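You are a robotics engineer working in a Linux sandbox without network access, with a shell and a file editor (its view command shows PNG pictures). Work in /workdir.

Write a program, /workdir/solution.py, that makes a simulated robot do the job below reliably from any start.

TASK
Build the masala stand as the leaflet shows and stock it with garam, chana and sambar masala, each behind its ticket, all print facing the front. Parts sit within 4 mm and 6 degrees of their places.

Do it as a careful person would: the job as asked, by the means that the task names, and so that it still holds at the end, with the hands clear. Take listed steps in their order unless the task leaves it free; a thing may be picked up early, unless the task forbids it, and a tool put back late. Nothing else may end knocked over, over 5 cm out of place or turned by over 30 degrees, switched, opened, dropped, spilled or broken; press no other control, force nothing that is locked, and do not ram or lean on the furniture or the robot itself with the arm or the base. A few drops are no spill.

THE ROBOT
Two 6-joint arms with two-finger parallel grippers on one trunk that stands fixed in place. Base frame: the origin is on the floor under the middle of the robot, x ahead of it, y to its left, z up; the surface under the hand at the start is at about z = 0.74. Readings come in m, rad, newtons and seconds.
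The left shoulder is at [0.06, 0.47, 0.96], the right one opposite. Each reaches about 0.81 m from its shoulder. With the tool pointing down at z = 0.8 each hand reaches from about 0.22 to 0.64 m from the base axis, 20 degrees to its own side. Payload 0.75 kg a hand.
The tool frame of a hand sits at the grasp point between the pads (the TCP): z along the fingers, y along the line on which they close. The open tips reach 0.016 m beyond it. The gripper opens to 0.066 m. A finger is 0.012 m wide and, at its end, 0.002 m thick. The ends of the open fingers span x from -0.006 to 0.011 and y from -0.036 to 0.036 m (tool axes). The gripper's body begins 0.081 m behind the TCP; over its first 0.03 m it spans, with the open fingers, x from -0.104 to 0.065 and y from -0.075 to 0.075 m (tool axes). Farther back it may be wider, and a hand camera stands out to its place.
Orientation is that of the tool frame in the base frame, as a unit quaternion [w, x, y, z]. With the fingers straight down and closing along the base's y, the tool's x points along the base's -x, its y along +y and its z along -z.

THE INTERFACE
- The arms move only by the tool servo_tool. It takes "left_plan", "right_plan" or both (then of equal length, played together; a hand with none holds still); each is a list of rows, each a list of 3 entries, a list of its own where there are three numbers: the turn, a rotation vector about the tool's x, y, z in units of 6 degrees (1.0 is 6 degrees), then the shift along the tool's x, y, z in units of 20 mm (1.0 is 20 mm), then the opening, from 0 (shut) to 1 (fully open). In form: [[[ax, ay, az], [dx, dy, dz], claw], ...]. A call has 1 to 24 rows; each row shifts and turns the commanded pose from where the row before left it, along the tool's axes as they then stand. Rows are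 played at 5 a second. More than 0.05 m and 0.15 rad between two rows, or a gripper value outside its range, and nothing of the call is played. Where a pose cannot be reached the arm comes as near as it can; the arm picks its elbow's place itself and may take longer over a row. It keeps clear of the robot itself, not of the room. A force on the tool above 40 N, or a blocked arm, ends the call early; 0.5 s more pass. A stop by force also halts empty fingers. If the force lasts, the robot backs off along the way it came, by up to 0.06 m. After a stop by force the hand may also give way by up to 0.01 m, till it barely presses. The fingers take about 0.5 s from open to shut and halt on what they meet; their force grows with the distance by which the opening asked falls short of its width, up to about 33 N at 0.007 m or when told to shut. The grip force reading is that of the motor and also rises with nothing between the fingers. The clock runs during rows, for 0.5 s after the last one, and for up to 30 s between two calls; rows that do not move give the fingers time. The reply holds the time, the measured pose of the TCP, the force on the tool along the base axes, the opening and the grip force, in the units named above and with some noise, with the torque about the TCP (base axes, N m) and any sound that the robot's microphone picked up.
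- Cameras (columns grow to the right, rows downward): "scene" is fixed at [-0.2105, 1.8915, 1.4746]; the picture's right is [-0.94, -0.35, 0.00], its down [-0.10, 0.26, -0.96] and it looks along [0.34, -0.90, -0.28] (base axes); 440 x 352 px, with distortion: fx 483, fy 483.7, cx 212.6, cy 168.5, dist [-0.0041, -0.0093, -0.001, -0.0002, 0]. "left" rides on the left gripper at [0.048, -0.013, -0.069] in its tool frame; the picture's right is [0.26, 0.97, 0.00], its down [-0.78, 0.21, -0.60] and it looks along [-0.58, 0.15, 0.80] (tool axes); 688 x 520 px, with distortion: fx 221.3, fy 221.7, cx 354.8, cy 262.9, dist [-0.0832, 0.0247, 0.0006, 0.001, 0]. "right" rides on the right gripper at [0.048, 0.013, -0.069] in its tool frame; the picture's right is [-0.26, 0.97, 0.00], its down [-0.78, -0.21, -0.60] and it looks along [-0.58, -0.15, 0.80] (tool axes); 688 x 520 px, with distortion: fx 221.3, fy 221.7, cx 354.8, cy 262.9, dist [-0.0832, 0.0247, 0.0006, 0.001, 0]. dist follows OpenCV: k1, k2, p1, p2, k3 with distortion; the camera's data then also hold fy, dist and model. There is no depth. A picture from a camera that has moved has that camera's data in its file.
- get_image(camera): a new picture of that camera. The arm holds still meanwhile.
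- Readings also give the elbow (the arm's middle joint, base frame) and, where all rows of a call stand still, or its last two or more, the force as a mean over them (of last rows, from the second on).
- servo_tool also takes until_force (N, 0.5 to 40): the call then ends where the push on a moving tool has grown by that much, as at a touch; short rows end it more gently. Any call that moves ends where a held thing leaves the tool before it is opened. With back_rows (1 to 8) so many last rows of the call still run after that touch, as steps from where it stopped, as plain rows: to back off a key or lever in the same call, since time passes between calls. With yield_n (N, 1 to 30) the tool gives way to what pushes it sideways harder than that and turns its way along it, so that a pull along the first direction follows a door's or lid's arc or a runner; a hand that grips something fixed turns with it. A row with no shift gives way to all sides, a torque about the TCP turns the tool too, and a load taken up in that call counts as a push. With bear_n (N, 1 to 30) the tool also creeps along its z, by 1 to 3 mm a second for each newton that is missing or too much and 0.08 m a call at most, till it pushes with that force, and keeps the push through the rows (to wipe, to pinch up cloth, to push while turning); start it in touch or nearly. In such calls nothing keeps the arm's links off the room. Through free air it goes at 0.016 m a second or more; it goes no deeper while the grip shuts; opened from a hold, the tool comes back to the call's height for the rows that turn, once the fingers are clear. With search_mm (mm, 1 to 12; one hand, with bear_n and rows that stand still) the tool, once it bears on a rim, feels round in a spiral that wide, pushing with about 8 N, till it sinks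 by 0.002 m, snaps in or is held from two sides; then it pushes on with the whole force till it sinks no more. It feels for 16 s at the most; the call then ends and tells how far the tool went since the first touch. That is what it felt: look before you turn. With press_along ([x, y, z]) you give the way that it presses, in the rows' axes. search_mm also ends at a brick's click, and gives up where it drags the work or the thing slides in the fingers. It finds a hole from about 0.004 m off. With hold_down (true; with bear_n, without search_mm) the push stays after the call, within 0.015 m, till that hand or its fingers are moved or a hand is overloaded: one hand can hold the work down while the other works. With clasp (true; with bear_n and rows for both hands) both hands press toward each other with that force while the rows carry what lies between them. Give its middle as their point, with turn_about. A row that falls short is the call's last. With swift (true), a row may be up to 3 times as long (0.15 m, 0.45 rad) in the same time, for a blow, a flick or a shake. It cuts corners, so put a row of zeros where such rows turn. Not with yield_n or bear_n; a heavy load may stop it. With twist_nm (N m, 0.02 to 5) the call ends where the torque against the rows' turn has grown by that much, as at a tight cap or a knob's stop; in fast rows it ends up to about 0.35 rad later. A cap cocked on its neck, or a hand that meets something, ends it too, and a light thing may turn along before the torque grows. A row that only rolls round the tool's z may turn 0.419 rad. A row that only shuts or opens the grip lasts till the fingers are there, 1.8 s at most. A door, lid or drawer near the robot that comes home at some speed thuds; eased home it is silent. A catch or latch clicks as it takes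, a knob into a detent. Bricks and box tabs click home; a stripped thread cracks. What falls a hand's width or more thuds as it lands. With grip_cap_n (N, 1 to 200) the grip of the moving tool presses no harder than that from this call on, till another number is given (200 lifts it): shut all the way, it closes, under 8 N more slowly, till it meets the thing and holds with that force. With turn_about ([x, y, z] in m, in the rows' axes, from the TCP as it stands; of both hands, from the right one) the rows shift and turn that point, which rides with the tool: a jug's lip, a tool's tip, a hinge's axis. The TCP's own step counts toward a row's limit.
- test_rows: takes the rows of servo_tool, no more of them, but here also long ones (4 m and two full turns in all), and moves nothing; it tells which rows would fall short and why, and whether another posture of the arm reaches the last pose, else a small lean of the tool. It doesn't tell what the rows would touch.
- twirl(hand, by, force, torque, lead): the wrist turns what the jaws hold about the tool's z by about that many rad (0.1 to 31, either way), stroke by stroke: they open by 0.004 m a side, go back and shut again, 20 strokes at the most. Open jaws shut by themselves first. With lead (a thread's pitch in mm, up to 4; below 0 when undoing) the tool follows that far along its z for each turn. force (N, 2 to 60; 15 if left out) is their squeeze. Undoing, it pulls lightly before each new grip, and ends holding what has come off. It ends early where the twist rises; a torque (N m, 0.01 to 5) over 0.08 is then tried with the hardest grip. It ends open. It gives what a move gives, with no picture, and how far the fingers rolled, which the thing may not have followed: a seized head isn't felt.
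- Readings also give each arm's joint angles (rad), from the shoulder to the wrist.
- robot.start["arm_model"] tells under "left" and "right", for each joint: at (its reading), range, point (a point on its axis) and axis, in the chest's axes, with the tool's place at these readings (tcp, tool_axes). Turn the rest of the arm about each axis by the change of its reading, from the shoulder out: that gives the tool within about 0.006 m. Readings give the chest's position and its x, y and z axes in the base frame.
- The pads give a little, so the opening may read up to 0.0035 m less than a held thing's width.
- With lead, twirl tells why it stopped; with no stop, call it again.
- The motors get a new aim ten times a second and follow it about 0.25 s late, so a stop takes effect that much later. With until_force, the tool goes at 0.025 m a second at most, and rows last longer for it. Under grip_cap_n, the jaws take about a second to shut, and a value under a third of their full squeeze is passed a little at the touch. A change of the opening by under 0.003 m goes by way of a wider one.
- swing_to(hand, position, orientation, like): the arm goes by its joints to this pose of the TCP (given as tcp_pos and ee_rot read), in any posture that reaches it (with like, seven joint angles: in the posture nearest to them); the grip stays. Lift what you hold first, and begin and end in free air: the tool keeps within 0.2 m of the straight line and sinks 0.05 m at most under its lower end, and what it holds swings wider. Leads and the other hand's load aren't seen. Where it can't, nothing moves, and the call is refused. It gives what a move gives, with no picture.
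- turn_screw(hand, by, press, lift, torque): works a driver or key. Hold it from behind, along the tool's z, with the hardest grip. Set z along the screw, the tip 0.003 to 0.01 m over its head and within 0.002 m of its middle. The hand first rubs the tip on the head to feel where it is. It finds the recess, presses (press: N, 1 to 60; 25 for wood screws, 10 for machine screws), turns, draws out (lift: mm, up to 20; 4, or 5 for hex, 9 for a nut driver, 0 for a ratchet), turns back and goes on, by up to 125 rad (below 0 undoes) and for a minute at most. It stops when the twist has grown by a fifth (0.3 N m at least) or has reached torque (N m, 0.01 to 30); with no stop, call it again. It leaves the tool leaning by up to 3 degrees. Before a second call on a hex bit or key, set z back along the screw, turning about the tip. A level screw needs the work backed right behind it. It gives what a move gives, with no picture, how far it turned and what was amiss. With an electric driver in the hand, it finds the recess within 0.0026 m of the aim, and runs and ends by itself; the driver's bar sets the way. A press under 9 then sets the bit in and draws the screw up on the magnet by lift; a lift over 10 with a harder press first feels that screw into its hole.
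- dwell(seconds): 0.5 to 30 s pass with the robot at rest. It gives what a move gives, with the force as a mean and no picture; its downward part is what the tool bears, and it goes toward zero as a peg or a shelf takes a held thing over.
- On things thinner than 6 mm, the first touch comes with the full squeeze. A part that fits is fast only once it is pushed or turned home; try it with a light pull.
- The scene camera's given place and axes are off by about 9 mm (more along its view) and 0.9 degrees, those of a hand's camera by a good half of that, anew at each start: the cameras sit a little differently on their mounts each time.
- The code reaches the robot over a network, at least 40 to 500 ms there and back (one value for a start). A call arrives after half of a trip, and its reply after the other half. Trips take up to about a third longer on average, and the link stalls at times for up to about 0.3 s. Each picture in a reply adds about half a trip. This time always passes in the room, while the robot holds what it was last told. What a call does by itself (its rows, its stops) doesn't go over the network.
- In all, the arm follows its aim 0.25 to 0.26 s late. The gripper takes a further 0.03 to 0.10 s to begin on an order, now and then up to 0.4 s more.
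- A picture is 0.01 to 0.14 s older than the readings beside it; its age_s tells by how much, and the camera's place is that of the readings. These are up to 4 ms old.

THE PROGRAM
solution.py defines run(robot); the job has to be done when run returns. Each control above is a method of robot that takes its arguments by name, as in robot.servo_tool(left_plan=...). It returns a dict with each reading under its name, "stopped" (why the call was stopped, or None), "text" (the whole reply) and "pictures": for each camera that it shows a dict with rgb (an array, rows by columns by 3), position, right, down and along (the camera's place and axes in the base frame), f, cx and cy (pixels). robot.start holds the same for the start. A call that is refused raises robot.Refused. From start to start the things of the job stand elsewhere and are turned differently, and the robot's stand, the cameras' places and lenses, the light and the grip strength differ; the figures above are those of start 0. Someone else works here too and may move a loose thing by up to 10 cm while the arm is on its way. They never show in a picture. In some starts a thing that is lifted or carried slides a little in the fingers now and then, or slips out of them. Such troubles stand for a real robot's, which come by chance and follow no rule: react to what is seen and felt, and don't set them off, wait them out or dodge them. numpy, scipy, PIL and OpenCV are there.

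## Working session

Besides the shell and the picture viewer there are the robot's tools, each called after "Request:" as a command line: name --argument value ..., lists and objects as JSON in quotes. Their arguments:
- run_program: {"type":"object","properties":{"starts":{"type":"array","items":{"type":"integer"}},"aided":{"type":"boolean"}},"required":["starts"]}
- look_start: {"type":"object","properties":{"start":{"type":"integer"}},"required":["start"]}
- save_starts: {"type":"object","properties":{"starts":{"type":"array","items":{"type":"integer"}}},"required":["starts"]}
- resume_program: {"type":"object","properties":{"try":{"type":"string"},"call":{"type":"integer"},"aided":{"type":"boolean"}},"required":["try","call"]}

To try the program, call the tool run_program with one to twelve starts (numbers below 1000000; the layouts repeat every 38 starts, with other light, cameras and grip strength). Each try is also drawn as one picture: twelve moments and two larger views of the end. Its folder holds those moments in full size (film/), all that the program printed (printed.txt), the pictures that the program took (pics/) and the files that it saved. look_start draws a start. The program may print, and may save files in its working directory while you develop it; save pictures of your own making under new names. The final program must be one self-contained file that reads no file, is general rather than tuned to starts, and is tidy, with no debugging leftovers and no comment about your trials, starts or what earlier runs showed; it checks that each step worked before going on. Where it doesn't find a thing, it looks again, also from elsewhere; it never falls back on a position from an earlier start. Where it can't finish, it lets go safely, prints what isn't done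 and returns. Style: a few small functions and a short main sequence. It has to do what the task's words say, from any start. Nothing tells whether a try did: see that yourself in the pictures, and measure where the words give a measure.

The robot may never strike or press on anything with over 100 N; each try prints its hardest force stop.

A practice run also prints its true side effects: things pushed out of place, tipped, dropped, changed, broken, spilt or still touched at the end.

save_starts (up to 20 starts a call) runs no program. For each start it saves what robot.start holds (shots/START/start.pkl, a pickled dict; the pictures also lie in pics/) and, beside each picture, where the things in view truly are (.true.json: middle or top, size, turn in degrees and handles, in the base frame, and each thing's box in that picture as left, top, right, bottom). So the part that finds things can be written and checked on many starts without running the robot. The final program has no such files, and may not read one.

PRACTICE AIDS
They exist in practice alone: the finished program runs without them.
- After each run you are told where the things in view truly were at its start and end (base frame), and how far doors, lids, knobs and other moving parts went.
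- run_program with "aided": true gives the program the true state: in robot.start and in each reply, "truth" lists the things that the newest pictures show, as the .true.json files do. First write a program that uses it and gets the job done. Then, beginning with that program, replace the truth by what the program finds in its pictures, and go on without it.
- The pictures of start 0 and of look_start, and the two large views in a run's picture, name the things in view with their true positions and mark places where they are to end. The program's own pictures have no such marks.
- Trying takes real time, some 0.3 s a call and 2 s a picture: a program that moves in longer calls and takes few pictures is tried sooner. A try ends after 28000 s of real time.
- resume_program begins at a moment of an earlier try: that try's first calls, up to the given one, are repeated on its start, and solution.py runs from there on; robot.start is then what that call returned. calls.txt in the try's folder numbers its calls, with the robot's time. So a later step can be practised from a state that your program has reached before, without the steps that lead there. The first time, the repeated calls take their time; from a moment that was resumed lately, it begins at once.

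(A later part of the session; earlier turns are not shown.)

Request:
run_program --starts '[226,205,206,208,211,213,214,216,217,219]' --aided false

```text
start 226: the program ran to its end; ended at 2465 s after 1198 calls; force stops 0; side effects: none; picture: runs/035_start226/film.png
truly, at the start (base frame, m): stepped stand base middle [0.559, -0.1, 0.78], turned -89.0 degrees; lane divider middle [0.61, -0.32, 0.802], turned -88.0 degrees; lane divider middle [0.612, -0.356, 0.802], turned -88.0 degrees; lane divider middle [0.613, -0.392, 0.802], turned -88.0 degrees; lane divider middle [0.615, -0.428, 0.802], turned -88.0 degrees; header post middle [0.677, -0.548, 0.838], turned -91.0 degrees; header post middle [0.727, -0.549, 0.838], turned -91.0 degrees; header sign middle [0.396, -0.15, 0.775], turned -91.0 degrees; ticket rail middle [0.335, -0.133, 0.75], turned -93.0 degrees; price ticket middle [0.408, -0.414, 0.767], turned -61.0 degrees; price ticket middle [0.443, -0.395, 0.767], turned -61.0 degrees; price ticket middle [0.373, -0.434, 0.767], turned -61.0 degrees; organic chana masala box middle [0.476, 0.348, 0.795], turned 7.0 degrees; organic garam masala box middle [0.342, 0.296, 0.795], turned 143.0 degrees; organic sambar masala box middle [0.433, 0.266, 0.795], turned -99.0 degrees; organic garam masala box middle [0.525, 0.159, 0.795], turned -103.0 degrees
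truly, at the end (base frame, m): stepped stand base middle [0.394, -0.112, 0.78], turned -87.0 degrees; lane divider middle [0.404, -0.25, 0.808], turned -87.0 degrees; lane divider middle [0.399, -0.158, 0.808], turned -87.0 degrees; lane divider middle [0.394, -0.066, 0.808], turned -87.0 degrees; lane divider middle [0.388, 0.026, 0.808], turned -87.0 degrees; header post middle [0.506, -0.22, 0.862], turned -85.0 degrees; header post middle [0.493, 0.009, 0.862], turned -87.0 degrees; header sign middle [0.499, -0.107, 0.97], turned -87.0 degrees; ticket rail middle [0.289, -0.119, 0.766], turned -87.0 degrees; price ticket middle [0.284, -0.026, 0.785], turned -87.0 degrees; price ticket middle [0.289, -0.119, 0.785], turned -87.0 degrees; price ticket middle [0.294, -0.211, 0.785], turned -87.0 degrees; organic chana masala box middle [0.399, -0.113, 0.842], turned -87.0 degrees; organic garam masala box middle [0.392, -0.021, 0.842], turned -87.0 degrees; organic sambar masala box middle [0.347, -0.21, 0.817], turned -87.0 degrees; organic garam masala box middle [0.45, -0.016, 0.867], turned -87.0 degrees

start 205: the program ran to its end; ended at 2154 s after 1108 calls; force stops 0; side effects: none; picture: runs/035_start205/film.png
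truly, at the start (base frame, m): stepped stand base middle [0.504, -0.009, 0.78], turned -90.0 degrees; lane divider middle [0.547, -0.241, 0.802], turned -91.0 degrees; lane divider middle [0.546, -0.277, 0.802], turned -91.0 degrees; lane divider middle [0.546, -0.313, 0.802], turned -91.0 degrees; lane divider middle [0.546, -0.349, 0.802], turned -91.0 degrees; header post middle [0.416, -0.435, 0.838], turned -107.0 degrees; header post middle [0.464, -0.45, 0.838], turned -107.0 degrees; header sign middle [0.348, 0.0, 0.775], turned -90.0 degrees; ticket rail middle [0.284, -0.003, 0.75], turned -85.0 degrees; price ticket middle [0.342, -0.287, 0.767], turned -83.0 degrees; price ticket middle [0.381, -0.282, 0.767], turned -83.0 degrees; price ticket middle [0.302, -0.292, 0.767], turned -83.0 degrees; organic chana masala box middle [0.293, 0.243, 0.795], turned -105.0 degrees; organic garam masala box middle [0.309, 0.38, 0.795], turned -170.0 degrees; organic sambar masala box middle [0.413, 0.386, 0.795], turned -17.0 degrees; organic garam masala box middle [0.447, 0.219, 0.795], turned -114.0 degrees
truly, at the end (base frame, m): stepped stand base middle [0.35, -0.038, 0.78], turned -92.0 degrees; lane divider middle [0.358, 0.099, 0.808], turned -92.0 degrees; lane divider middle [0.346, -0.177, 0.808], turned -92.0 degrees; lane divider middle [0.349, -0.084, 0.808], turned -93.0 degrees; lane divider middle [0.354, 0.008, 0.808], turned -92.0 degrees; header post middle [0.45, -0.158, 0.862], turned 178.0 degrees; header post middle [0.46, 0.072, 0.862], turned -92.0 degrees; header sign middle [0.456, -0.042, 0.97], turned -92.0 degrees; ticket rail middle [0.245, -0.034, 0.766], turned -92.0 degrees; price ticket middle [0.249, 0.058, 0.785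], turned -92.0 degrees; price ticket middle [0.245, -0.034, 0.785], turned -92.0 degrees; price ticket middle [0.241, -0.126, 0.785], turned -92.0 degrees; organic chana masala box middle [0.296, -0.034, 0.817], turned -92.0 degrees; organic garam masala box middle [0.358, 0.052, 0.842], turned -92.0 degrees; organic sambar masala box middle [0.408, -0.132, 0.867], turned -93.0 degrees; organic garam masala box middle [0.3, 0.056, 0.817], turned -93.0 degrees

start 206: the program ran to its end; ended at 2050 s after 1045 calls; force stops 0; side effects: none; picture: runs/035_start206/film.png
truly, at the start (base frame, m): stepped stand base middle [0.574, -0.061, 0.78], turned -93.0 degrees; lane divider middle [0.541, -0.263, 0.802], turned -92.0 degrees; lane divider middle [0.54, -0.299, 0.802], turned -92.0 degrees; lane divider middle [0.539, -0.335, 0.802], turned -92.0 degrees; lane divider middle [0.538, -0.371, 0.802], turned -92.0 degrees; header post middle [0.609, -0.462, 0.838], turned -110.0 degrees; header post middle [0.656, -0.479, 0.838], turned -110.0 degrees; header sign middle [0.371, -0.077, 0.775], turned -83.0 degrees; ticket rail middle [0.286, -0.018, 0.75], turned -89.0 degrees; price ticket middle [0.338, -0.291, 0.767], turned -86.0 degrees; price ticket middle [0.378, -0.288, 0.767], turned -86.0 degrees; price ticket middle [0.298, -0.294, 0.767], turned -86.0 degrees; organic chana masala box middle [0.515, 0.192, 0.795], turned 4.0 degrees; organic garam masala box middle [0.292, 0.211, 0.795], turned -73.0 degrees; organic sambar masala box middle [0.325, 0.317, 0.795], turned -81.0 degrees; organic garam masala box middle [0.398, 0.446, 0.795], turned 8.0 degrees
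truly, at the end (base frame, m): stepped stand base middle [0.363, -0.047, 0.78], turned -90.0 degrees; lane divider middle [0.364, 0.09, 0.808], turned -90.0 degrees; lane divider middle [0.364, -0.002, 0.808], turned -90.0 degrees; lane divider middle [0.365, -0.186, 0.808], turned -90.0 degrees; lane divider middle [0.365, -0.093, 0.808], turned -90.0 degrees; header post middle [0.467, 0.069, 0.862], turned -90.0 degrees; header post middle [0.469, -0.162, 0.862], turned -90.0 degrees; header sign middle [0.468, -0.048, 0.97], turned -89.0 degrees; ticket rail middle [0.256, -0.049, 0.766], turned -90.0 degrees; price ticket middle [0.255, 0.044, 0.785], turned -90.0 degrees; price ticket middle [0.257, -0.049, 0.785], turned -89.0 degrees; price ticket middle [0.257, -0.141, 0.785], turned -89.0 degrees; organic chana masala box middle [0.367, -0.046, 0.842], turned -89.0 degrees; organic garam masala box middle [0.308, 0.042, 0.817], turned -90.0 degrees; organic sambar masala box middle [0.369, -0.138, 0.842], turned -90.0 degrees; organic garam masala box middle [0.368, 0.043, 0.842], turned -89.0 degrees

start 208: the program ran to its end; ended at 2530 s after 1196 calls; force stops 0; side effects: none; picture: runs/035_start208/film.png
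truly, at the start (base frame, m): stepped stand base middle [0.576, -0.077, 0.78], turned -176.0 degrees; lane divider middle [0.506, -0.252, 0.802], turned -90.0 degrees; lane divider middle [0.506, -0.288, 0.802], turned -90.0 degrees; lane divider middle [0.506, -0.324, 0.802], turned -90.0 degrees; lane divider middle [0.506, -0.36, 0.802], turned -90.0 degrees; header post middle [0.488, -0.47, 0.838], turned -106.0 degrees; header post middle [0.536, -0.484, 0.838], turned -106.0 degrees; header sign middle [0.345, -0.083, 0.775], turned -89.0 degrees; ticket rail middle [0.299, -0.077, 0.75], turned -90.0 degrees; price ticket middle [0.322, -0.309, 0.767], turned -80.0 degrees; price ticket middle [0.361, -0.302, 0.767], turned -80.0 degrees; price ticket middle [0.282, -0.316, 0.767], turned -80.0 degrees; organic chana masala box middle [0.376, 0.117, 0.795], turned 172.0 degrees; organic garam masala box middle [0.297, 0.294, 0.795], turned -73.0 degrees; organic sambar masala box middle [0.635, 0.356, 0.795], turned -19.0 degrees; organic garam masala box middle [0.529, 0.138, 0.795], turned -68.0 degrees
truly, at the end (base frame, m): stepped stand base middle [0.392, -0.075, 0.78], turned -176.0 degrees; lane divider middle [0.254, -0.084, 0.808], turned -176.0 degrees; lane divider middle [0.346, -0.079, 0.808], turned -176.0 degrees; lane divider middle [0.437, -0.072, 0.808], turned -176.0 degrees; lane divider middle [0.529, -0.067, 0.808], turned -176.0 degrees; header post middle [0.513, -0.172, 0.862], turned -176.0 degrees; header post middle [0.283, -0.187, 0.862], turned -86.0 degrees; header sign middle [0.399, -0.179, 0.97], turned -176.0 degrees; ticket rail middle [0.385, 0.031, 0.766], turned -176.0 degrees; price ticket middle [0.477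, 0.038, 0.785], turned -176.0 degrees; price ticket middle [0.385, 0.032, 0.785], turned -176.0 degrees; price ticket middle [0.293, 0.026, 0.785], turned -176.0 degrees; organic chana masala box middle [0.391, -0.077, 0.842], turned -175.0 degrees; organic garam masala box middle [0.48, -0.014, 0.817], turned -176.0 degrees; organic sambar masala box middle [0.302, -0.084, 0.842], turned -177.0 degrees; organic garam masala box middle [0.483, -0.072, 0.842], turned -176.0 degrees

start 211: the program ran to its end; ended at 2077 s after 1041 calls; force stops 0; side effects: none; picture: runs/035_start211/film.png
truly, at the start (base frame, m): stepped stand base middle [0.517, -0.008, 0.78], turned -90.0 degrees; lane divider middle [0.535, -0.223, 0.802], turned -89.0 degrees; lane divider middle [0.536, -0.259, 0.802], turned -89.0 degrees; lane divider middle [0.537, -0.295, 0.802], turned -89.0 degrees; lane divider middle [0.538, -0.331, 0.802], turned -89.0 degrees; header post middle [0.429, -0.424, 0.838], turned -101.0 degrees; header post middle [0.478, -0.434, 0.838], turned -101.0 degrees; header sign middle [0.351, 0.009, 0.775], turned -90.0 degrees; ticket rail middle [0.289, 0.035, 0.75], turned -83.0 degrees; price ticket middle [0.346, -0.297, 0.767], turned -99.0 degrees; price ticket middle [0.385, -0.303, 0.767], turned -99.0 degrees; price ticket middle [0.306, -0.291, 0.767], turned -99.0 degrees; organic chana masala box middle [0.282, 0.254, 0.795], turned -95.0 degrees; organic garam masala box middle [0.312, 0.508, 0.795], turned 41.0 degrees; organic sambar masala box middle [0.365, 0.364, 0.795], turned -84.0 degrees; organic garam masala box middle [0.453, 0.255, 0.795], turned -108.0 degrees
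truly, at the end (base frame, m): stepped stand base middle [0.353, -0.039, 0.78], turned -93.0 degrees; lane divider middle [0.362, 0.099, 0.808], turned -93.0 degrees; lane divider middle [0.348, -0.177, 0.808], turned -92.0 degrees; lane divider middle [0.353, -0.085, 0.808], turned -93.0 degrees; lane divider middle [0.358, 0.007, 0.808], turned -93.0 degrees; header post middle [0.453, -0.159, 0.862], turned 177.0 degrees; header post middle [0.464, 0.071, 0.862], turned -93.0 degrees; header sign middle [0.458, -0.044, 0.97], turned -93.0 degrees; ticket rail middle [0.247, -0.034, 0.766], turned -93.0 degrees; price ticket middle [0.251, 0.058, 0.785], turned -92.0 degrees; price ticket middle [0.246, -0.034, 0.785], turned -93.0 degrees; price ticket middle [0.243, -0.126, 0.785], turned -93.0 degrees; organic chana masala box middle [0.418, -0.043, 0.867], turned -92.0 degrees; organic garam masala box middle [0.304, 0.057, 0.817], turned -92.0 degrees; organic sambar masala box middle [0.293, -0.125, 0.817], turned -93.0 degrees; organic garam masala box middle [0.362, 0.054, 0.842], turned -92.0 degrees

start 213: the program ran to its end; ended at 2368 s after 1130 calls; force stops 0; side effects: none; picture: runs/035_start213/film.png
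truly, at the start (base frame, m): stepped stand base middle [0.577, 0.149, 0.78], turned -87.0 degrees; lane divider middle [0.562, -0.068, 0.802], turned -86.0 degrees; lane divider middle [0.565, -0.104, 0.802], turned -86.0 degrees; lane divider middle [0.568, -0.14, 0.802], turned -86.0 degrees; lane divider middle [0.571, -0.176, 0.802], turned -86.0 degrees; header post middle [0.651, -0.248, 0.838], turned -89.0 degrees; header post middle [0.701, -0.246, 0.838], turned -89.0 degrees; header sign middle [0.396, 0.181, 0.775], turned 90.0 degrees; ticket rail middle [0.35, 0.201, 0.75], turned -88.0 degrees; price ticket middle [0.381, -0.102, 0.767], turned -78.0 degrees; price ticket middle [0.42, -0.093, 0.767], turned -78.0 degrees; price ticket middle [0.342, -0.11, 0.767], turned -78.0 degrees; organic chana masala box middle [0.348, 0.417, 0.795], turned 60.0 degrees; organic garam masala box middle [0.358, 0.537, 0.795], turned -92.0 degrees; organic sambar masala box middle [0.441, 0.539, 0.795], turned 92.0 degrees; organic garam masala box middle [0.507, 0.399, 0.795], turned -118.0 degrees
truly, at the end (base frame, m): stepped stand base middle [0.399, 0.176, 0.78], turned -94.0 degrees; lane divider middle [0.411, 0.314, 0.808], turned -95.0 degrees; lane divider middle [0.404, 0.222, 0.808], turned -94.0 degrees; lane divider middle [0.39, 0.038, 0.808], turned -95.0 degrees; lane divider middle [0.397, 0.13, 0.808], turned -94.0 degrees; header post middle [0.495, 0.054, 0.862], turned -4.0 degrees; header post middle [0.512, 0.283, 0.862], turned 86.0 degrees; header sign middle [0.502, 0.167, 0.97], turned -94.0 degrees; ticket rail middle [0.293, 0.185, 0.766], turned 85.0 degrees; price ticket middle [0.301, 0.276, 0.785], turned -95.0 degrees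; price ticket middle [0.294, 0.185, 0.785], turned -95.0 degrees; price ticket middle [0.287, 0.092, 0.785], turned -95.0 degrees; organic chana masala box middle [0.403, 0.175, 0.842], turned -95.0 degrees; organic garam masala box middle [0.41, 0.27, 0.842], turned -94.0 degrees; organic sambar masala box middle [0.339, 0.088, 0.817], turned -94.0 degrees; organic garam masala box middle [0.353, 0.271, 0.817], turned -95.0 degrees

start 214: the program ran to its end; ended at 2034 s after 1028 calls; force stops 0; side effects: none; picture: runs/035_start214/film.png
truly, at the start (base frame, m): stepped stand base middle [0.549, -0.06, 0.78], turned -95.0 degrees; lane divider middle [0.585, -0.278, 0.802], turned -88.0 degrees; lane divider middle [0.586, -0.314, 0.802], turned -88.0 degrees; lane divider middle [0.588, -0.35, 0.802], turned -88.0 degrees; lane divider middle [0.589, -0.386, 0.802], turned -88.0 degrees; header post middle [0.629, -0.459, 0.838], turned -105.0 degrees; header post middle [0.677, -0.472, 0.838], turned -105.0 degrees; header sign middle [0.347, -0.025, 0.775], turned -84.0 degrees; ticket rail middle [0.277, -0.035, 0.75], turned -89.0 degrees; price ticket middle [0.338, -0.358, 0.767], turned -118.0 degrees; price ticket middle [0.373, -0.377, 0.767], turned -118.0 degrees; price ticket middle [0.303, -0.338, 0.767], turned -118.0 degrees; organic chana masala box middle [0.295, 0.214, 0.795], turned 76.0 degrees; organic garam masala box middle [0.353, 0.334, 0.795], turned -47.0 degrees; organic sambar masala box middle [0.526, 0.425, 0.795], turned -19.0 degrees; organic garam masala box middle [0.436, 0.216, 0.795], turned -87.0 degrees
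truly, at the end (base frame, m): stepped stand base middle [0.371, -0.079, 0.78], turned -88.0 degrees; lane divider middle [0.377, -0.217, 0.808], turned -88.0 degrees; lane divider middle [0.374, -0.125, 0.808], turned -88.0 degrees; lane divider middle [0.371, -0.033, 0.808], turned -88.0 degrees; lane divider middle [0.368, 0.06, 0.808], turned -88.0 degrees; header post middle [0.472, 0.04, 0.862], turned -88.0 degrees; header post middle [0.48, -0.19, 0.862], turned -88.0 degrees; header sign middle [0.477, -0.076, 0.97], turned -88.0 degrees; ticket rail middle [0.265, -0.083, 0.766], turned -88.0 degrees; price ticket middle [0.263, 0.008, 0.785], turned -88.0 degrees; price ticket middle [0.266, -0.083, 0.785], turned -88.0 degrees; price ticket middle [0.268, -0.175, 0.785], turned -88.0 degrees; organic chana masala box middle [0.376, -0.078, 0.842], turned -88.0 degrees; organic garam masala box middle [0.314, 0.011, 0.817], turned -88.0 degrees; organic sambar masala box middle [0.437, -0.171, 0.867], turned -88.0 degrees; organic garam masala box middle [0.431, 0.015, 0.867], turned -88.0 degrees

start 216: the program ran to its end; ended at 2831 s after 1235 calls; force stops 0; side effects: none; picture: runs/035_start216/film.png
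truly, at the start (base frame, m): stepped stand base middle [0.629, 0.118, 0.78], turned 2.0 degrees; lane divider middle [0.577, -0.07, 0.802], turned -82.0 degrees; lane divider middle [0.582, -0.106, 0.802], turned -82.0 degrees; lane divider middle [0.587, -0.142, 0.802], turned -82.0 degrees; lane divider middle [0.592, -0.177, 0.802], turned -82.0 degrees; header post middle [0.575, -0.271, 0.838], turned -111.0 degrees; header post middle [0.622, -0.289, 0.838], turned -111.0 degrees; header sign middle [0.371, 0.141, 0.775], turned -84.0 degrees; ticket rail middle [0.283, 0.156, 0.75], turned -92.0 degrees; price ticket middle [0.371, -0.126, 0.767], turned -108.0 degrees; price ticket middle [0.409, -0.139, 0.767], turned -108.0 degrees; price ticket middle [0.334, -0.114, 0.767], turned -108.0 degrees; organic chana masala box middle [0.293, 0.426, 0.795], turned -127.0 degrees; organic garam masala box middle [0.309, 0.668, 0.795], turned 150.0 degrees; organic sambar masala box middle [0.341, 0.545, 0.795], turned -87.0 degrees; organic garam masala box middle [0.448, 0.429, 0.795], turned -104.0 degrees
truly, at the end (base frame, m): stepped stand base middle [0.409, 0.164, 0.78], turned 6.0 degrees; lane divider middle [0.271, 0.151, 0.808], turned 6.0 degrees; lane divider middle [0.363, 0.161, 0.808], turned 6.0 degrees; lane divider middle [0.455, 0.17, 0.808], turned 6.0 degrees; lane divider middle [0.546, 0.18, 0.808], turned 6.0 degrees; header post middle [0.513, 0.28, 0.862], turned -83.0 degrees; header post middle [0.284, 0.256, 0.862], turned 6.0 degrees; header sign middle [0.397, 0.269, 0.97], turned 6.0 degrees; ticket rail middle [0.419, 0.058, 0.766], turned -174.0 degrees; price ticket middle [0.328, 0.049, 0.785], turned 6.0 degrees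; price ticket middle [0.42, 0.059, 0.785], turned 6.0 degrees; price ticket middle [0.511, 0.068, 0.785], turned 6.0 degrees; organic chana masala box middle [0.411, 0.167, 0.842], turned 6.0 degrees; organic garam masala box middle [0.322, 0.099, 0.817], turned 6.0 degrees; organic sambar masala box middle [0.507, 0.122, 0.817], turned 6.0 degrees; organic garam masala box middle [0.318, 0.158, 0.842], turned 6.0 degrees

start 217: the program ran to its end; ended at 2391 s after 1183 calls; force stops 0; side effects: none; picture: runs/035_start217/film.png
truly, at the start (base frame, m): stepped stand base middle [0.562, 0.04, 0.78], turned 180.0 degrees; lane divider middle [0.542, -0.13, 0.802], turned -86.0 degrees; lane divider middle [0.545, -0.166, 0.802], turned -86.0 degrees; lane divider middle [0.547, -0.202, 0.802], turned -86.0 degrees; lane divider middle [0.55, -0.238, 0.802], turned -86.0 degrees; header post middle [0.593, -0.35, 0.838], turned -74.0 degrees; header post middle [0.641, -0.336, 0.838], turned -74.0 degrees; header sign middle [0.349, 0.138, 0.775], turned -93.0 degrees; ticket rail middle [0.273, 0.082, 0.75], turned -88.0 degrees; price ticket middle [0.354, -0.227, 0.767], turned -90.0 degrees; price ticket middle [0.394, -0.227, 0.767], turned -90.0 degrees; price ticket middle [0.314, -0.227, 0.767], turned -90.0 degrees; organic chana masala box middle [0.291, 0.355, 0.795], turned 102.0 degrees; organic garam masala box middle [0.386, 0.448, 0.795], turned -140.0 degrees; organic sambar masala box middle [0.641, 0.549, 0.795], turned 139.0 degrees; organic garam masala box middle [0.44, 0.325, 0.795], turned -85.0 degrees
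truly, at the end (base frame, m): stepped stand base middle [0.428, 0.092, 0.78], turned 158.0 degrees; lane divider middle [0.47, 0.073, 0.808], turned 158.0 degrees; lane divider middle [0.385, 0.108, 0.808], turned 158.0 degrees; lane divider middle [0.3, 0.142, 0.808], turned 158.0 degrees; lane divider middle [0.555, 0.039, 0.808], turned 158.0 degrees; header post middle [0.282, 0.037, 0.862], turned -22.0 degrees; header post middle [0.496, -0.049, 0.862], turned -22.0 degrees; header sign middle [0.388, -0.004, 0.97], turned 158.0 degrees; ticket rail middle [0.467, 0.191, 0.766], turned -22.0 degrees; price ticket middle [0.553, 0.157, 0.785], turned 158.0 degrees; price ticket middle [0.466, 0.191, 0.785], turned 158.0 degrees; price ticket middle [0.382, 0.225, 0.785], turned 158.0 degrees; organic chana masala box middle [0.447, 0.143, 0.817], turned 159.0 degrees; organic garam masala box middle [0.533, 0.107, 0.817], turned 158.0 degrees; organic sambar masala box middle [0.318, 0.07, 0.867], turned 158.0 degrees; organic garam masala box middle [0.511, 0.053, 0.842], turned 159.0 degrees

start 219: the program ran to its end; ended at 2371 s after 1228 calls; force stops 1, the hardest at 40 N; side effects: none; picture: runs/035_start219/film.png
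truly, at the start (base frame, m): stepped stand base middle [0.566, 0.07, 0.78], turned -89.0 degrees; lane divider middle [0.6, -0.173, 0.802], turned -90.0 degrees; lane divider middle [0.6, -0.209, 0.802], turned -90.0 degrees; lane divider middle [0.6, -0.245, 0.802], turned -90.0 degrees; lane divider middle [0.6, -0.281, 0.802], turned -90.0 degrees; header post middle [0.502, -0.355, 0.838], turned -115.0 degrees; header post middle [0.547, -0.375, 0.838], turned -115.0 degrees; header sign middle [0.348, 0.014, 0.775], turned -90.0 degrees; ticket rail middle [0.392, 0.063, 0.75], turned -91.0 degrees; price ticket middle [0.329, -0.211, 0.767], turned -87.0 degrees; price ticket middle [0.369, -0.209, 0.767], turned -87.0 degrees; price ticket middle [0.289, -0.213, 0.767], turned -87.0 degrees; organic chana masala box middle [0.3, 0.388, 0.795], turned 176.0 degrees; organic garam masala box middle [0.457, 0.553, 0.795], turned 151.0 degrees; organic sambar masala box middle [0.297, 0.474, 0.795], turned 55.0 degrees; organic garam masala box middle [0.65, 0.375, 0.795], turned -92.0 degrees
truly, at the end (base frame, m): stepped stand base middle [0.379, 0.053, 0.78], turned -80.0 degrees; lane divider middle [0.373, 0.098, 0.808], turned -80.0 degrees; lane divider middle [0.355, 0.188, 0.808], turned -80.0 degrees; lane divider middle [0.405, -0.083, 0.808], turned -80.0 degrees; lane divider middle [0.387, 0.007, 0.808], turned -80.0 degrees; header post middle [0.461, 0.185, 0.862], turned -80.0 degrees; header post middle [0.503, -0.042, 0.862], turned -170.0 degrees; header sign middle [0.481, 0.07, 0.97], turned -80.0 degrees; ticket rail middle [0.274, 0.033, 0.766], turned 100.0 degrees; price ticket middle [0.258, 0.122, 0.785], turned -80.0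 degrees; price ticket middle [0.274, 0.032, 0.785], turned -80.0 degrees; price ticket middle [0.29, -0.059, 0.785], turned -80.0 degrees; organic chana masala box middle [0.384, 0.052, 0.842], turned -80.0 degrees; organic garam masala box middle [0.31, 0.132, 0.817], turned -80.0 degrees; organic sambar masala box middle [0.343, -0.046, 0.817], turned -80.0 degrees; organic garam masala box middle [0.424, 0.155, 0.867], turned -79.0 degrees
```

```bash
cd /workdir; R="226 205 206 208 211 213 214 216 217 219"; for s in $R; do echo == $s; grep -h "TROUBLE\|!!\|Stopped\|DONE\|Error\|not clear\|gather\|swung" runs/035_start$s/printed.txt | cut -c1-170; grep -h " facing " runs/035_start$s/printed.txt | awk '$3<0{printf "NEG %s ",$3}'; done; python t51.py $(for s in $R; do echo 035_start$s; done); cut -c1-220 t31_all.txt | grep -c . ; grep "FAILED\|noway\|<\|Trace" t31_all.txt | cut -c1-300
```

```text
== 226
451 !! stopped in row 5 (right hand): the held thing left the tool; the commanded pose is now the measured one []
451 TROUBLE the garam slipped out of the fingers || stopped in row 5 (right hand): the held thing left the tool; the commanded pose is now the measured one[]
723 swung 3.8 0.3 3.6 | 0.1 0.4 0.1 l:w41.2 F5,-4,-2
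918 swung 0.2 0.8 0.1 | 0.3 -0.0 -0.1 l:w39.9 F-6,5,2
956 !! stopped in row 6 (left hand): the held thing left the tool; the commanded pose is now the measured one []
956 TROUBLE the sambar slipped out of the fingers || stopped in row 6 (left hand): the held thing left the tool; the commanded pose is now the measured one[]
1198 DONE
== 205
1032 TROUBLE the sign has shifted || 
1036 TROUBLE the sign has shifted || 
1108 DONE
== 206
824 swung 2.5 -0.9 2.5 | 0.3 0.5 0.2 l:w37.3 F7,-1,-3
1045 DONE
== 208
218 TROUBLE the divider does not go in || 
922 swung 0.3 -1.0 1.7 | 0.1 -0.1 0.0 l:w40.6 F6,-2,-3
1196 DONE
== 211
298 TROUBLE the divider does not go in || 
585 TROUBLE the sambar slipped out of the fingers || 
586 !! stopped in row 1 (left hand): the held thing left the tool; the commanded pose is now the measured one []
1041 DONE
== 213
82 !! stopped in row 15 (left hand): the held thing left the tool; the commanded pose is now the measured one ['heard: thud']
 82 TROUBLE the sign slipped out of the fingers || stopped in row 15 (left hand): the held thing left the tool; the commanded pose is now the measured one['heard: thud']
212 !! stopped in row 6 (right hand): the held thing left the tool; the commanded pose is now the measured one []
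212 TROUBLE the divider slipped out of the fingers || stopped in row 6 (right hand): the held thing left the tool; the commanded pose is now the measured one[]
1130 DONE
== 214
1028 DONE
== 216
364 TROUBLE the divider does not go in || 
406 TROUBLE the divider does not go in || 
442 TROUBLE the divider does not go in || 
784 !! stopped in row 9 (left hand): the held thing left the tool; the commanded pose is now the measured one []
784 TROUBLE the chana slipped out of the fingers || stopped in row 9 (left hand): the held thing left the tool; the commanded pose is now the measured one[]
812 !! stopped in row 10 (left hand): the held thing left the tool; the commanded pose is now the measured one []
812 TROUBLE the chana slipped out of the fingers || stopped in row 10 (left hand): the held thing left the tool; the commanded pose is now the measured one[]
1099 TROUBLE the post rack has shifted || 
1102 TROUBLE the post rack has shifted || 
1107 TROUBLE the post rack has shifted || 
1111 TROUBLE the post rack has shifted || 
1118 TROUBLE the post rack has shifted || 
1157 TROUBLE the sign has shifted || 
1167 TROUBLE the sign slipped out of the fingers || 
1168 !! stopped in row 1 (left hand): the held thing left the tool; the commanded pose is now the measured one []
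1235 DONE
== 217
130 !! stopped in row 2 (right hand): the held thing left the tool; the commanded pose is now the measured one []
1183 DONE
== 219
116 !! stopped in row 1 (left hand): the force on the tool passed its limit at 40 N (the readings are from after the stop); the commanded pose is now the measured one []
376 TROUBLE the rail slipped out of the fingers || 
377 !! stopped in row 1 (right hand): the held thing left the tool; the commanded pose is now the measured one []
889 swung -0.0 0.3 1.7 | -0.3 0.0 0.0 l:w38.0 F5,1,-2
1093 TROUBLE the sign does not go in || 
1120 TROUBLE the sign does not go in || 
1148 TROUBLE the sign does not go in || 
1176 TROUBLE the sign does not go in || 
1228 DONE
035_start226 2.7 1.7 2.9 3.4 9.6 15.8 4.2 11.3 16.4 4.7 11.0 14.1 24.6
035_start205 3.1 3.0 3.7 2.1 8.7 16.2 1.9 9.4 15.8 2.0 8.8 14.1 28.7
035_start206 2.9 3.7 3.6 1.1 5.7 14.5 1.3 6.7 14.8 1.3 6.5 16.1 26.6
035_start208 2.3 2.8 2.0 5.8 8.7 5.9 8.1 9.0 7.8 7.9 8.2 6.9 18.1
035_start211 3.5 3.7 3.2 0.9 6.5 13.5 0.7 6.3 14.9 1.1 4.3 12.3 24.5
035_start213 2.7 2.3 3.2 4.8 6.0 13.8 4.6 6.7 16.7 3.8 11.1 15.6 27.0
035_start214 3.1 2.9 3.1 2.5 8.9 12.3 3.3 9.0 16.8 3.6 7.6 13.2 26.1
035_start216 4.2 5.1 4.0 10.8 13.2 3.0 10.5 12.2 5.4 7.6 6.7 4.3 17.3
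035_start217 1.2 1.6 1.5 0.0 2.8 2.8 0.4 4.0 6.7 0.7 3.9 9.9 18.7
035_start219 2.8 3.9 3.8 1.3 7.0 13.6 3.2 9.7 18.3 3.5 9.9 14.1 27.5
38
7 0.677 l r 0.550 |D r r r r |R r |S r w0.63 r w1.00 r w1.06 l l l l l l l l rl |P rl w0.46 r <6s,56> |S l 94s
12 0.688 l r 0.557 |D r r rl rl |R r |S r w0.36 r w0.62 l w0.24 l l w1.13 l l l w0.95 l w1.08 lr lrl(13.8) <3s,61> rl w1.04 |P r rl |S l 36s
```

View /workdir/v/a.png

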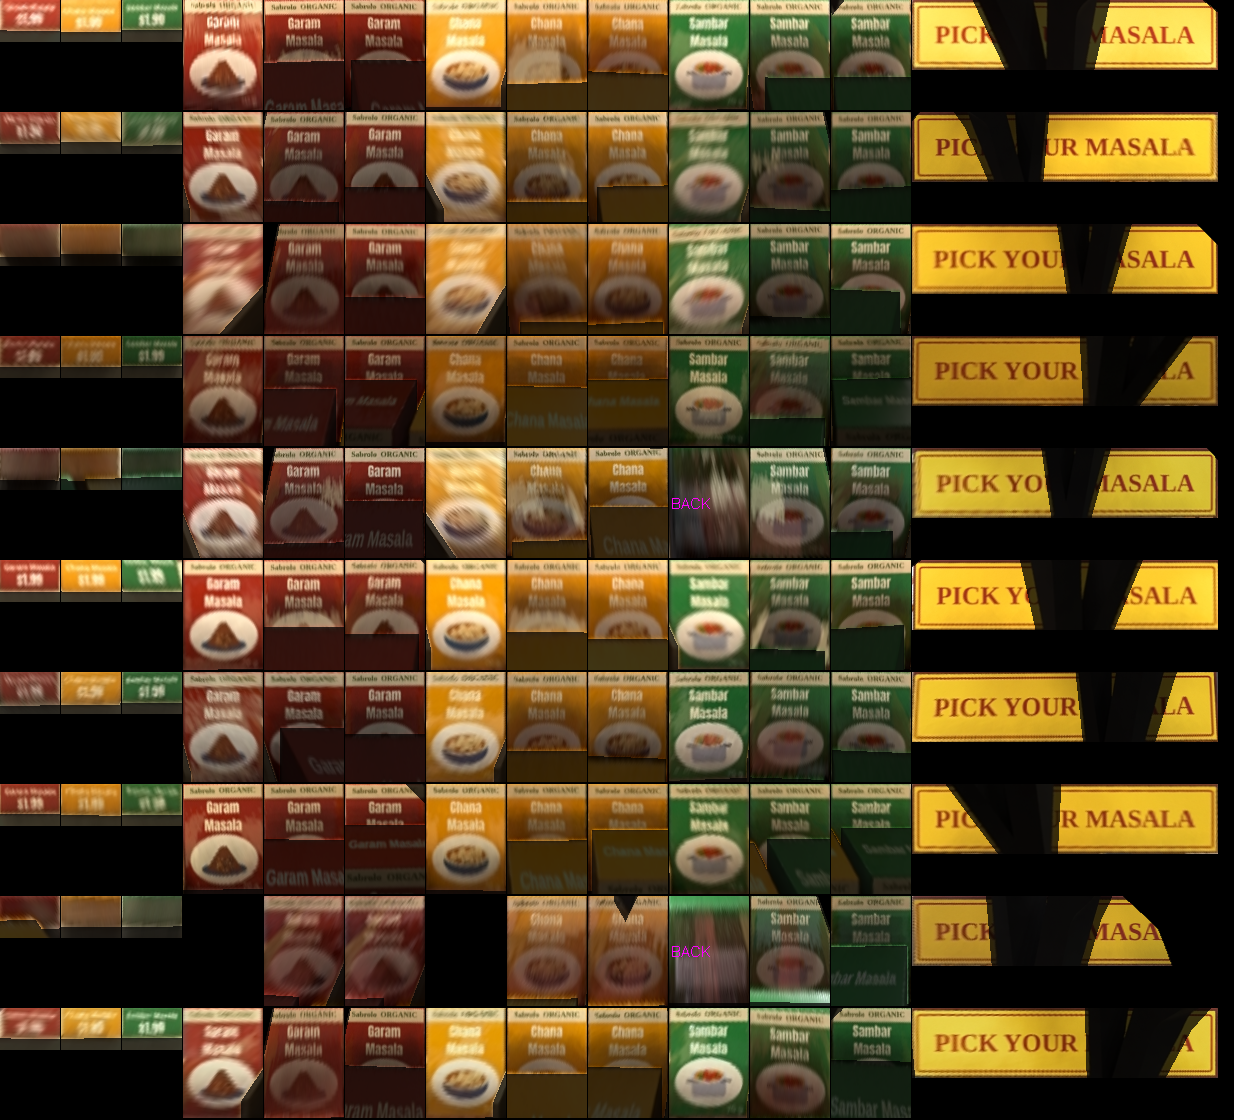

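```bash
cd /workdir && ls runs | tail -20 && wc -l src/*.py && cat src/m_job.py
```

```text
032_start169
032_start174
032_start177
032_start180
032_start185
033_start190
033_start196
033_start200
033_start202
034_start36
035_start205
035_start206
035_start208
035_start211
035_start213
035_start214
035_start216
035_start217
035_start219
035_start226
    99 src/a_geometry.py
   138 src/b_shapes.py
    83 src/c_arm.py
   173 src/d_view.py
   122 src/e_fit.py
   149 src/f_find.py
   136 src/f_trace.py
   196 src/g_hand.py
   223 src/h_room.py
   178 src/i_plan.py
   189 src/j_stand.py
   312 src/k_act.py
   133 src/l_seat.py
   123 src/m_job.py
     6 src/y_dev.py
  2260 total
# ---------------------------------------------------------------- the job

def recover(room, thing):
    """Draws empty hands back from what they are near, and looks for a thing that has gone astray."""
    for hand in room.hands:
        if not hand.held and not room.obstacles(hand).clear(hand.solids(hand.q, hand.width), 0.02):
            if hand.opening == 0 and hand.width > 0.002:
                hand.grip(hand.width + 0.015)
            hand.glide(hand.pose @ BACK_OFF)
    if thing and thing.carrier not in room.hands:
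        find_again(room, thing)


def persist(room, step, *arguments):
    """Does a step, and starts it over after a fresh look when something goes wrong."""
    trouble = None
    for _ in range(6):
        try:
            if trouble:
                recover(room, trouble.thing)
            return step(room, *arguments)
        except Trouble as newest:
            note("TROUBLE " + str(newest))
            trouble = newest
    raise Stuck(trouble)


def attempt(room, step, *arguments):
    """Does a step if it can be done; otherwise frees the hands and returns why not."""
    try:
        persist(room, step, *arguments)
    except Stuck as reason:
        note("TROUBLE STUCK " + str(reason))
        free_hands(room)
        return reason


def free_hands(room):
    """Stands aside what the hands still hold, or at least lays it down."""
    for hand in room.hands:
        try:
            if hand.held:
                persist(room, park, hand.held)
        except Stuck:
            if hand.held:
                persist(room, lay_down, hand)


def lay_down(room, hand):
    """Lowers the held part onto whatever is below it."""
    if thing := hand.held:
        hand.glide(shift(z=TABLE - bounds(thing.shape, thing.pose)[0][2]) @ hand.pose, free=False, until_force=10)
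        let_go(hand, hand.width + 0.015, None)
        raise Trouble(f"the {thing.name} was laid down", thing)


def place_base(room):
    """Draws the base to where the arms reach all its seats, clearing its way first. With each pull it asks for less."""
    for excess in (0.015, 0.028, 0.033, 0.037, 0.041, 0.045):
        choice = stretch_at(room, place_of(room.base.pose)) > EASY_REACH + excess and choose_pull(room)
        note(f"stretch {stretch_at(room, place_of(room.base.pose))[0]:.3f}")
        if not choice:
            return
        hand, wall, grasp, way, loose = choice
        note(f"pull {hand.name} {wall} to {way[-1].round(3).tolist()} {stretch_at(room, way[-1])[0]:.3f} {[thing.name for thing in loose]}")
        for thing in loose:
            persist(room, park, thing, [(BASE, planar(*place)) for place in way[::-3]], (), way[-1])
        pull(room, hand, wall, grasp, way)


def prepare(room):
    """Brings the base within reach, and stands nearer those boxes that could not be fetched past the stocked stand."""
    attempt(room, place_base)
    for box in [thing for thing in room.loose() if thing.shape is BOX]:
        later, goals = foresee(room, box, place_of(room.base.pose))
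        if not plan(later, box, goals).chain and not plan_swing(later, box).hand:
            note("gather")
            attempt(room, park, box, (), room.loose())


def do_step(room, step):
    """Fills the seats of one step, the farthest first; returns why some are still empty."""
    reasons = []
    for seat in sorted(step, key=lambda seat: -farthest(room, seat, place_of(room.base.pose)[None])[0]):
        if not seat.part:
            note("seat", seat=seat)
            reasons.append(attempt(room, fill, seat))
    return any(reasons) and max(reasons, key=bool)


def build(room):
    """Does the leaflet's steps in order. A step that fails is tried once more after making room for it."""
    for step in room.steps:
        if do_step(room, step):
            prepare(room)
            if reason := do_step(room, step):
                raise reason


def withdraw(room):
    try:
        free_hands(room)
        for hand in room.hands:
            persist(room, Room.rest, hand)
    except (Stuck, room.hands[0].robot.Refused) as reason:
        print(f"The hands are not clear: {reason}.")


def run(robot):
    room = Room(robot)
    note("start", room=room)
    try:
        persist(room, survey)
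        prepare(room)
        build(room)
        persist(room, inspect)
        build(room)
    except (Stuck, robot.Refused) as reason:
        missing = [seat.name for step in room.steps for seat in step if not seat.part]
        print(f"Stopped because {reason}. Not in place: {', '.join(missing)}.")
    withdraw(room)
```

```bash
cd /workdir && cat src/l_seat.py
```

```text
# ---------------------------------------------------------------- seating parts

def sweep(hand, goal, height, size):
    """Lowers the held part from this height to its goal, swaying it so that it finds its way in."""
    phase = np.arange(1, 23) / 22 * 2 * np.pi
    sways = size * np.c_[0.8 * np.sin(phase), np.sin(3 * phase)]
    poses = [goal @ shift(x, y, z) @ hand.held.grasp for (x, y), z in zip(sways, np.interp(phase, (0, 1, 5), (height, height, 0)))]
    hand.follow(hand.solve(inv(hand.drift) @ np.array(poses)), free=False)


def foot_moves(shape, pose):
    """How far this pose moves each corner of a part's underside."""
    feet = shape.corners[shape.corners[:, 2] < 0.003] * (1, 1, 0)
    return apply(pose, feet) - feet


def watch_seat(room, seat):
    observe(room, room.hands, {seat.bearer.part: spread(0.5, 0, 0, 0.2)} if seat.bearer else {}, room.base.group(room.things))


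def hover(room, hand, seat):
    """Holds the part just over its seat, as exactly as the pictures tell."""
    thing = hand.held
    goal = lambda: seat.goal(room.base, thing.pose) @ shift(x=seat.aside + seat.lead)
    for _ in range(3):
        for height in (seat.depth + 0.013, seat.depth + 0.007):
            hand.glide(goal() @ shift(z=height) @ thing.grasp, 0.004)
        watch_seat(room, seat)
        error = inv(goal()) @ thing.pose
        note("hover", error=to_vector(error))
        if np.abs(foot_moves(thing.shape, error)[:, :2]).max() < 0.0019 and np.abs(to_vector(error)[3:]).max() < 1.5 * DEG:
            return


def sink(room, hand, seat, floor, unloaded):
    """Lowers the held part to this height over its seat in short steps, swaying it where it catches; returns whether it got there.

    A part has caught when the upward force exceeds the unloaded one. Without that, slow headway is the arm's friction."""
    thing, catches, bias = hand.held, 0, np.zeros(3)
    error = lambda: inv(seat.goal(room.base, thing.pose)) @ thing.pose
    offset, highest = lambda: to_vector(error()), lambda: foot_moves(thing.shape, error())[:, 2].max()
    for _ in range(24):
        height, top = offset()[2], highest()
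        sideways = (seat.aside + seat.lead) * (height > seat.depth - 0.008) + bool(catches) * np.clip(offset()[4] / 20, -0.0015, 0.0015)
        target = np.array([sideways, 0, max(height - (0.006 if catches else 0.009), floor - (0.001 if floor else 0.003))])
        goal = seat.goal(room.base, thing.pose) @ shift(*target - bias)
        if catches:
            sweep(hand, goal, top + 0.003 - target[2] + bias[2], (0.002 + 0.0005 * catches) * (-1) ** catches)
        else:
            hand.glide(goal @ thing.grasp, 0.003, free=False)
        note("sweep" if catches else "down", error=offset(), bias=bias)
        pressed, slow, miss = hand.force[2] - unloaded > 5.5, offset()[2] > height - 0.003, offset()[:3] - target
        bias = (bias + 0.5 * (miss - miss.clip(-0.001, 0.001))).clip(-0.004, (0.004, 0.004, bias[2] / 2 if pressed else 0.01))
        if pressed or slow or offset()[2] < floor + 0.002:
            watch_seat(room, seat)
            note("stuck" if pressed or slow else "there", error=offset())
            if offset()[2] < floor + (0.0045 if pressed or not floor else 0.003) and highest() < seat.depth - 0.002:
                return True
        catches = catches + 1 if pressed or catches and highest() > top - 0.003 else 0
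        if catches > 4 or abs(offset()[4]) > 6 * DEG:
            break
    seat.aside = np.clip(seat.aside + 0.0015 * np.sign(offset()[4]), -0.003, 0.003)
    return False


def lower(room, hand, seat):
    """Lowers the held part into its seat, or else lifts it out again."""
    high, unloaded = hand.pose, hand.force[2]
    if not all(sink(room, hand, seat, floor, unloaded) for floor in [seat.depth - 0.012] * (seat.shape is BOX) + [seat.drop]):
        hand.glide(shift(z=high[2, 3] + seat.rise - seat.depth - hand.pose[2, 3]) @ hand.pose)
        raise Trouble(f"the {hand.held.name} does not go in")


def sits(room, seat, thing):
    middle = shift(*thing.shape.middle)
    error = to_vector(inv(seat.goal(room.base, thing.pose) @ middle) @ thing.pose @ middle)
    note("sits", error=error)
    return np.linalg.norm(error[:3]) < 0.0038 and np.linalg.norm(error[3:]) < 5.5 * DEG


def check_seated(room, seat, thing):
    """Looks where a part that was let go has come to rest."""
    observe(room, room.hands, landmarks=[other for other in room.base.group(room.things) if other is not thing])
    goal = seat.goal(room.base, thing.pose)
    trials = [(goal, spread(1.5, 0, 0, 1), 0.1), (goal, spread(1.5, 0, 3, 1), 0.05), (goal, LOOSE, 0), (thing.pose, LOOSE, 0)]
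    fit = best_fit(thing, [hand.view for hand in room.hands], room.scene(), trials)
    note(f"left {fit:.2f}", error=to_vector(inv(goal) @ thing.pose))
    if fit < 0.4 or not sits(room, seat, thing):
        raise Trouble(f"the {thing.name} does not sit in its place", thing)


def insert(room, seat, things):
    """Brings one of the parts to the seat and sets it in."""
    hand, station = bring(room, things, lambda thing: seat.stations(room, thing), room.loose())
    thing = hand.held
    carry(room, hand, station)
    thing.homes.append(Thing(thing.name, thing.shape, inv(room.base.pose) @ station.pose, room.base))
    send_witness(room, hand, station.pose)
    check_place(room, room.hands, room.base)
    note("above", error=to_vector(inv(seat.goal(room.base, thing.pose)) @ thing.pose))
    note(f"facing {facing(thing, [each.view for each in room.hands], room.scene()) if thing.shape in PRINTS else 0:.1f}")
    if thing.shape is BOX and facing(thing, [each.view for each in room.hands], room.scene()) < -2:
        thing.local = thing.local @ turn(2, np.pi)
        raise Trouble(f"the {thing.name} shows its back")
    hover(room, hand, seat)
    access = station.access(hand, thing.grasp, least=0)
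    if np.isinf(access.cost):
        raise Trouble(f"the {thing.name} has slid too far in the fingers")
    lower(room, hand, seat)
    let_go(hand, access.opening, room.base)
    check_seated(room, seat, thing)
    return thing


def fill(room, seat):
    """Sees to it that a part sits in the seat. One that already lies on the stand goes first."""
    taken = [other.part for step in room.steps for other in step]
    spare = [thing for thing in room.named(seat.name) if thing not in taken]
    astray = [thing for thing in spare if thing.carrier is room.base]
    seat.part = next((thing for thing in astray if sits(room, seat, thing)), None) or insert(room, seat, astray or spare)


def inspect(room):
    """Looks the whole stand over, and counts as empty each seat whose part is no longer in it."""
    views = look_over(room, room.base, None)
    hits = align(room, views, {}, room.base.group(room.things))
    note("inspect " + " ".join(f"{thing.name[:3]}:{share(hit):.2f}/{len(hit)}" for thing, hit in hits.items()), views_all=views)
    for seat in itertools.chain(*room.steps):
        if share(hits[seat.part]) < 0.4 and len(hits[seat.part]) > 60:
            if trace(seat.part, views, room.resting()) and not sits(room, seat, seat.part):
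                seat.part = None
```

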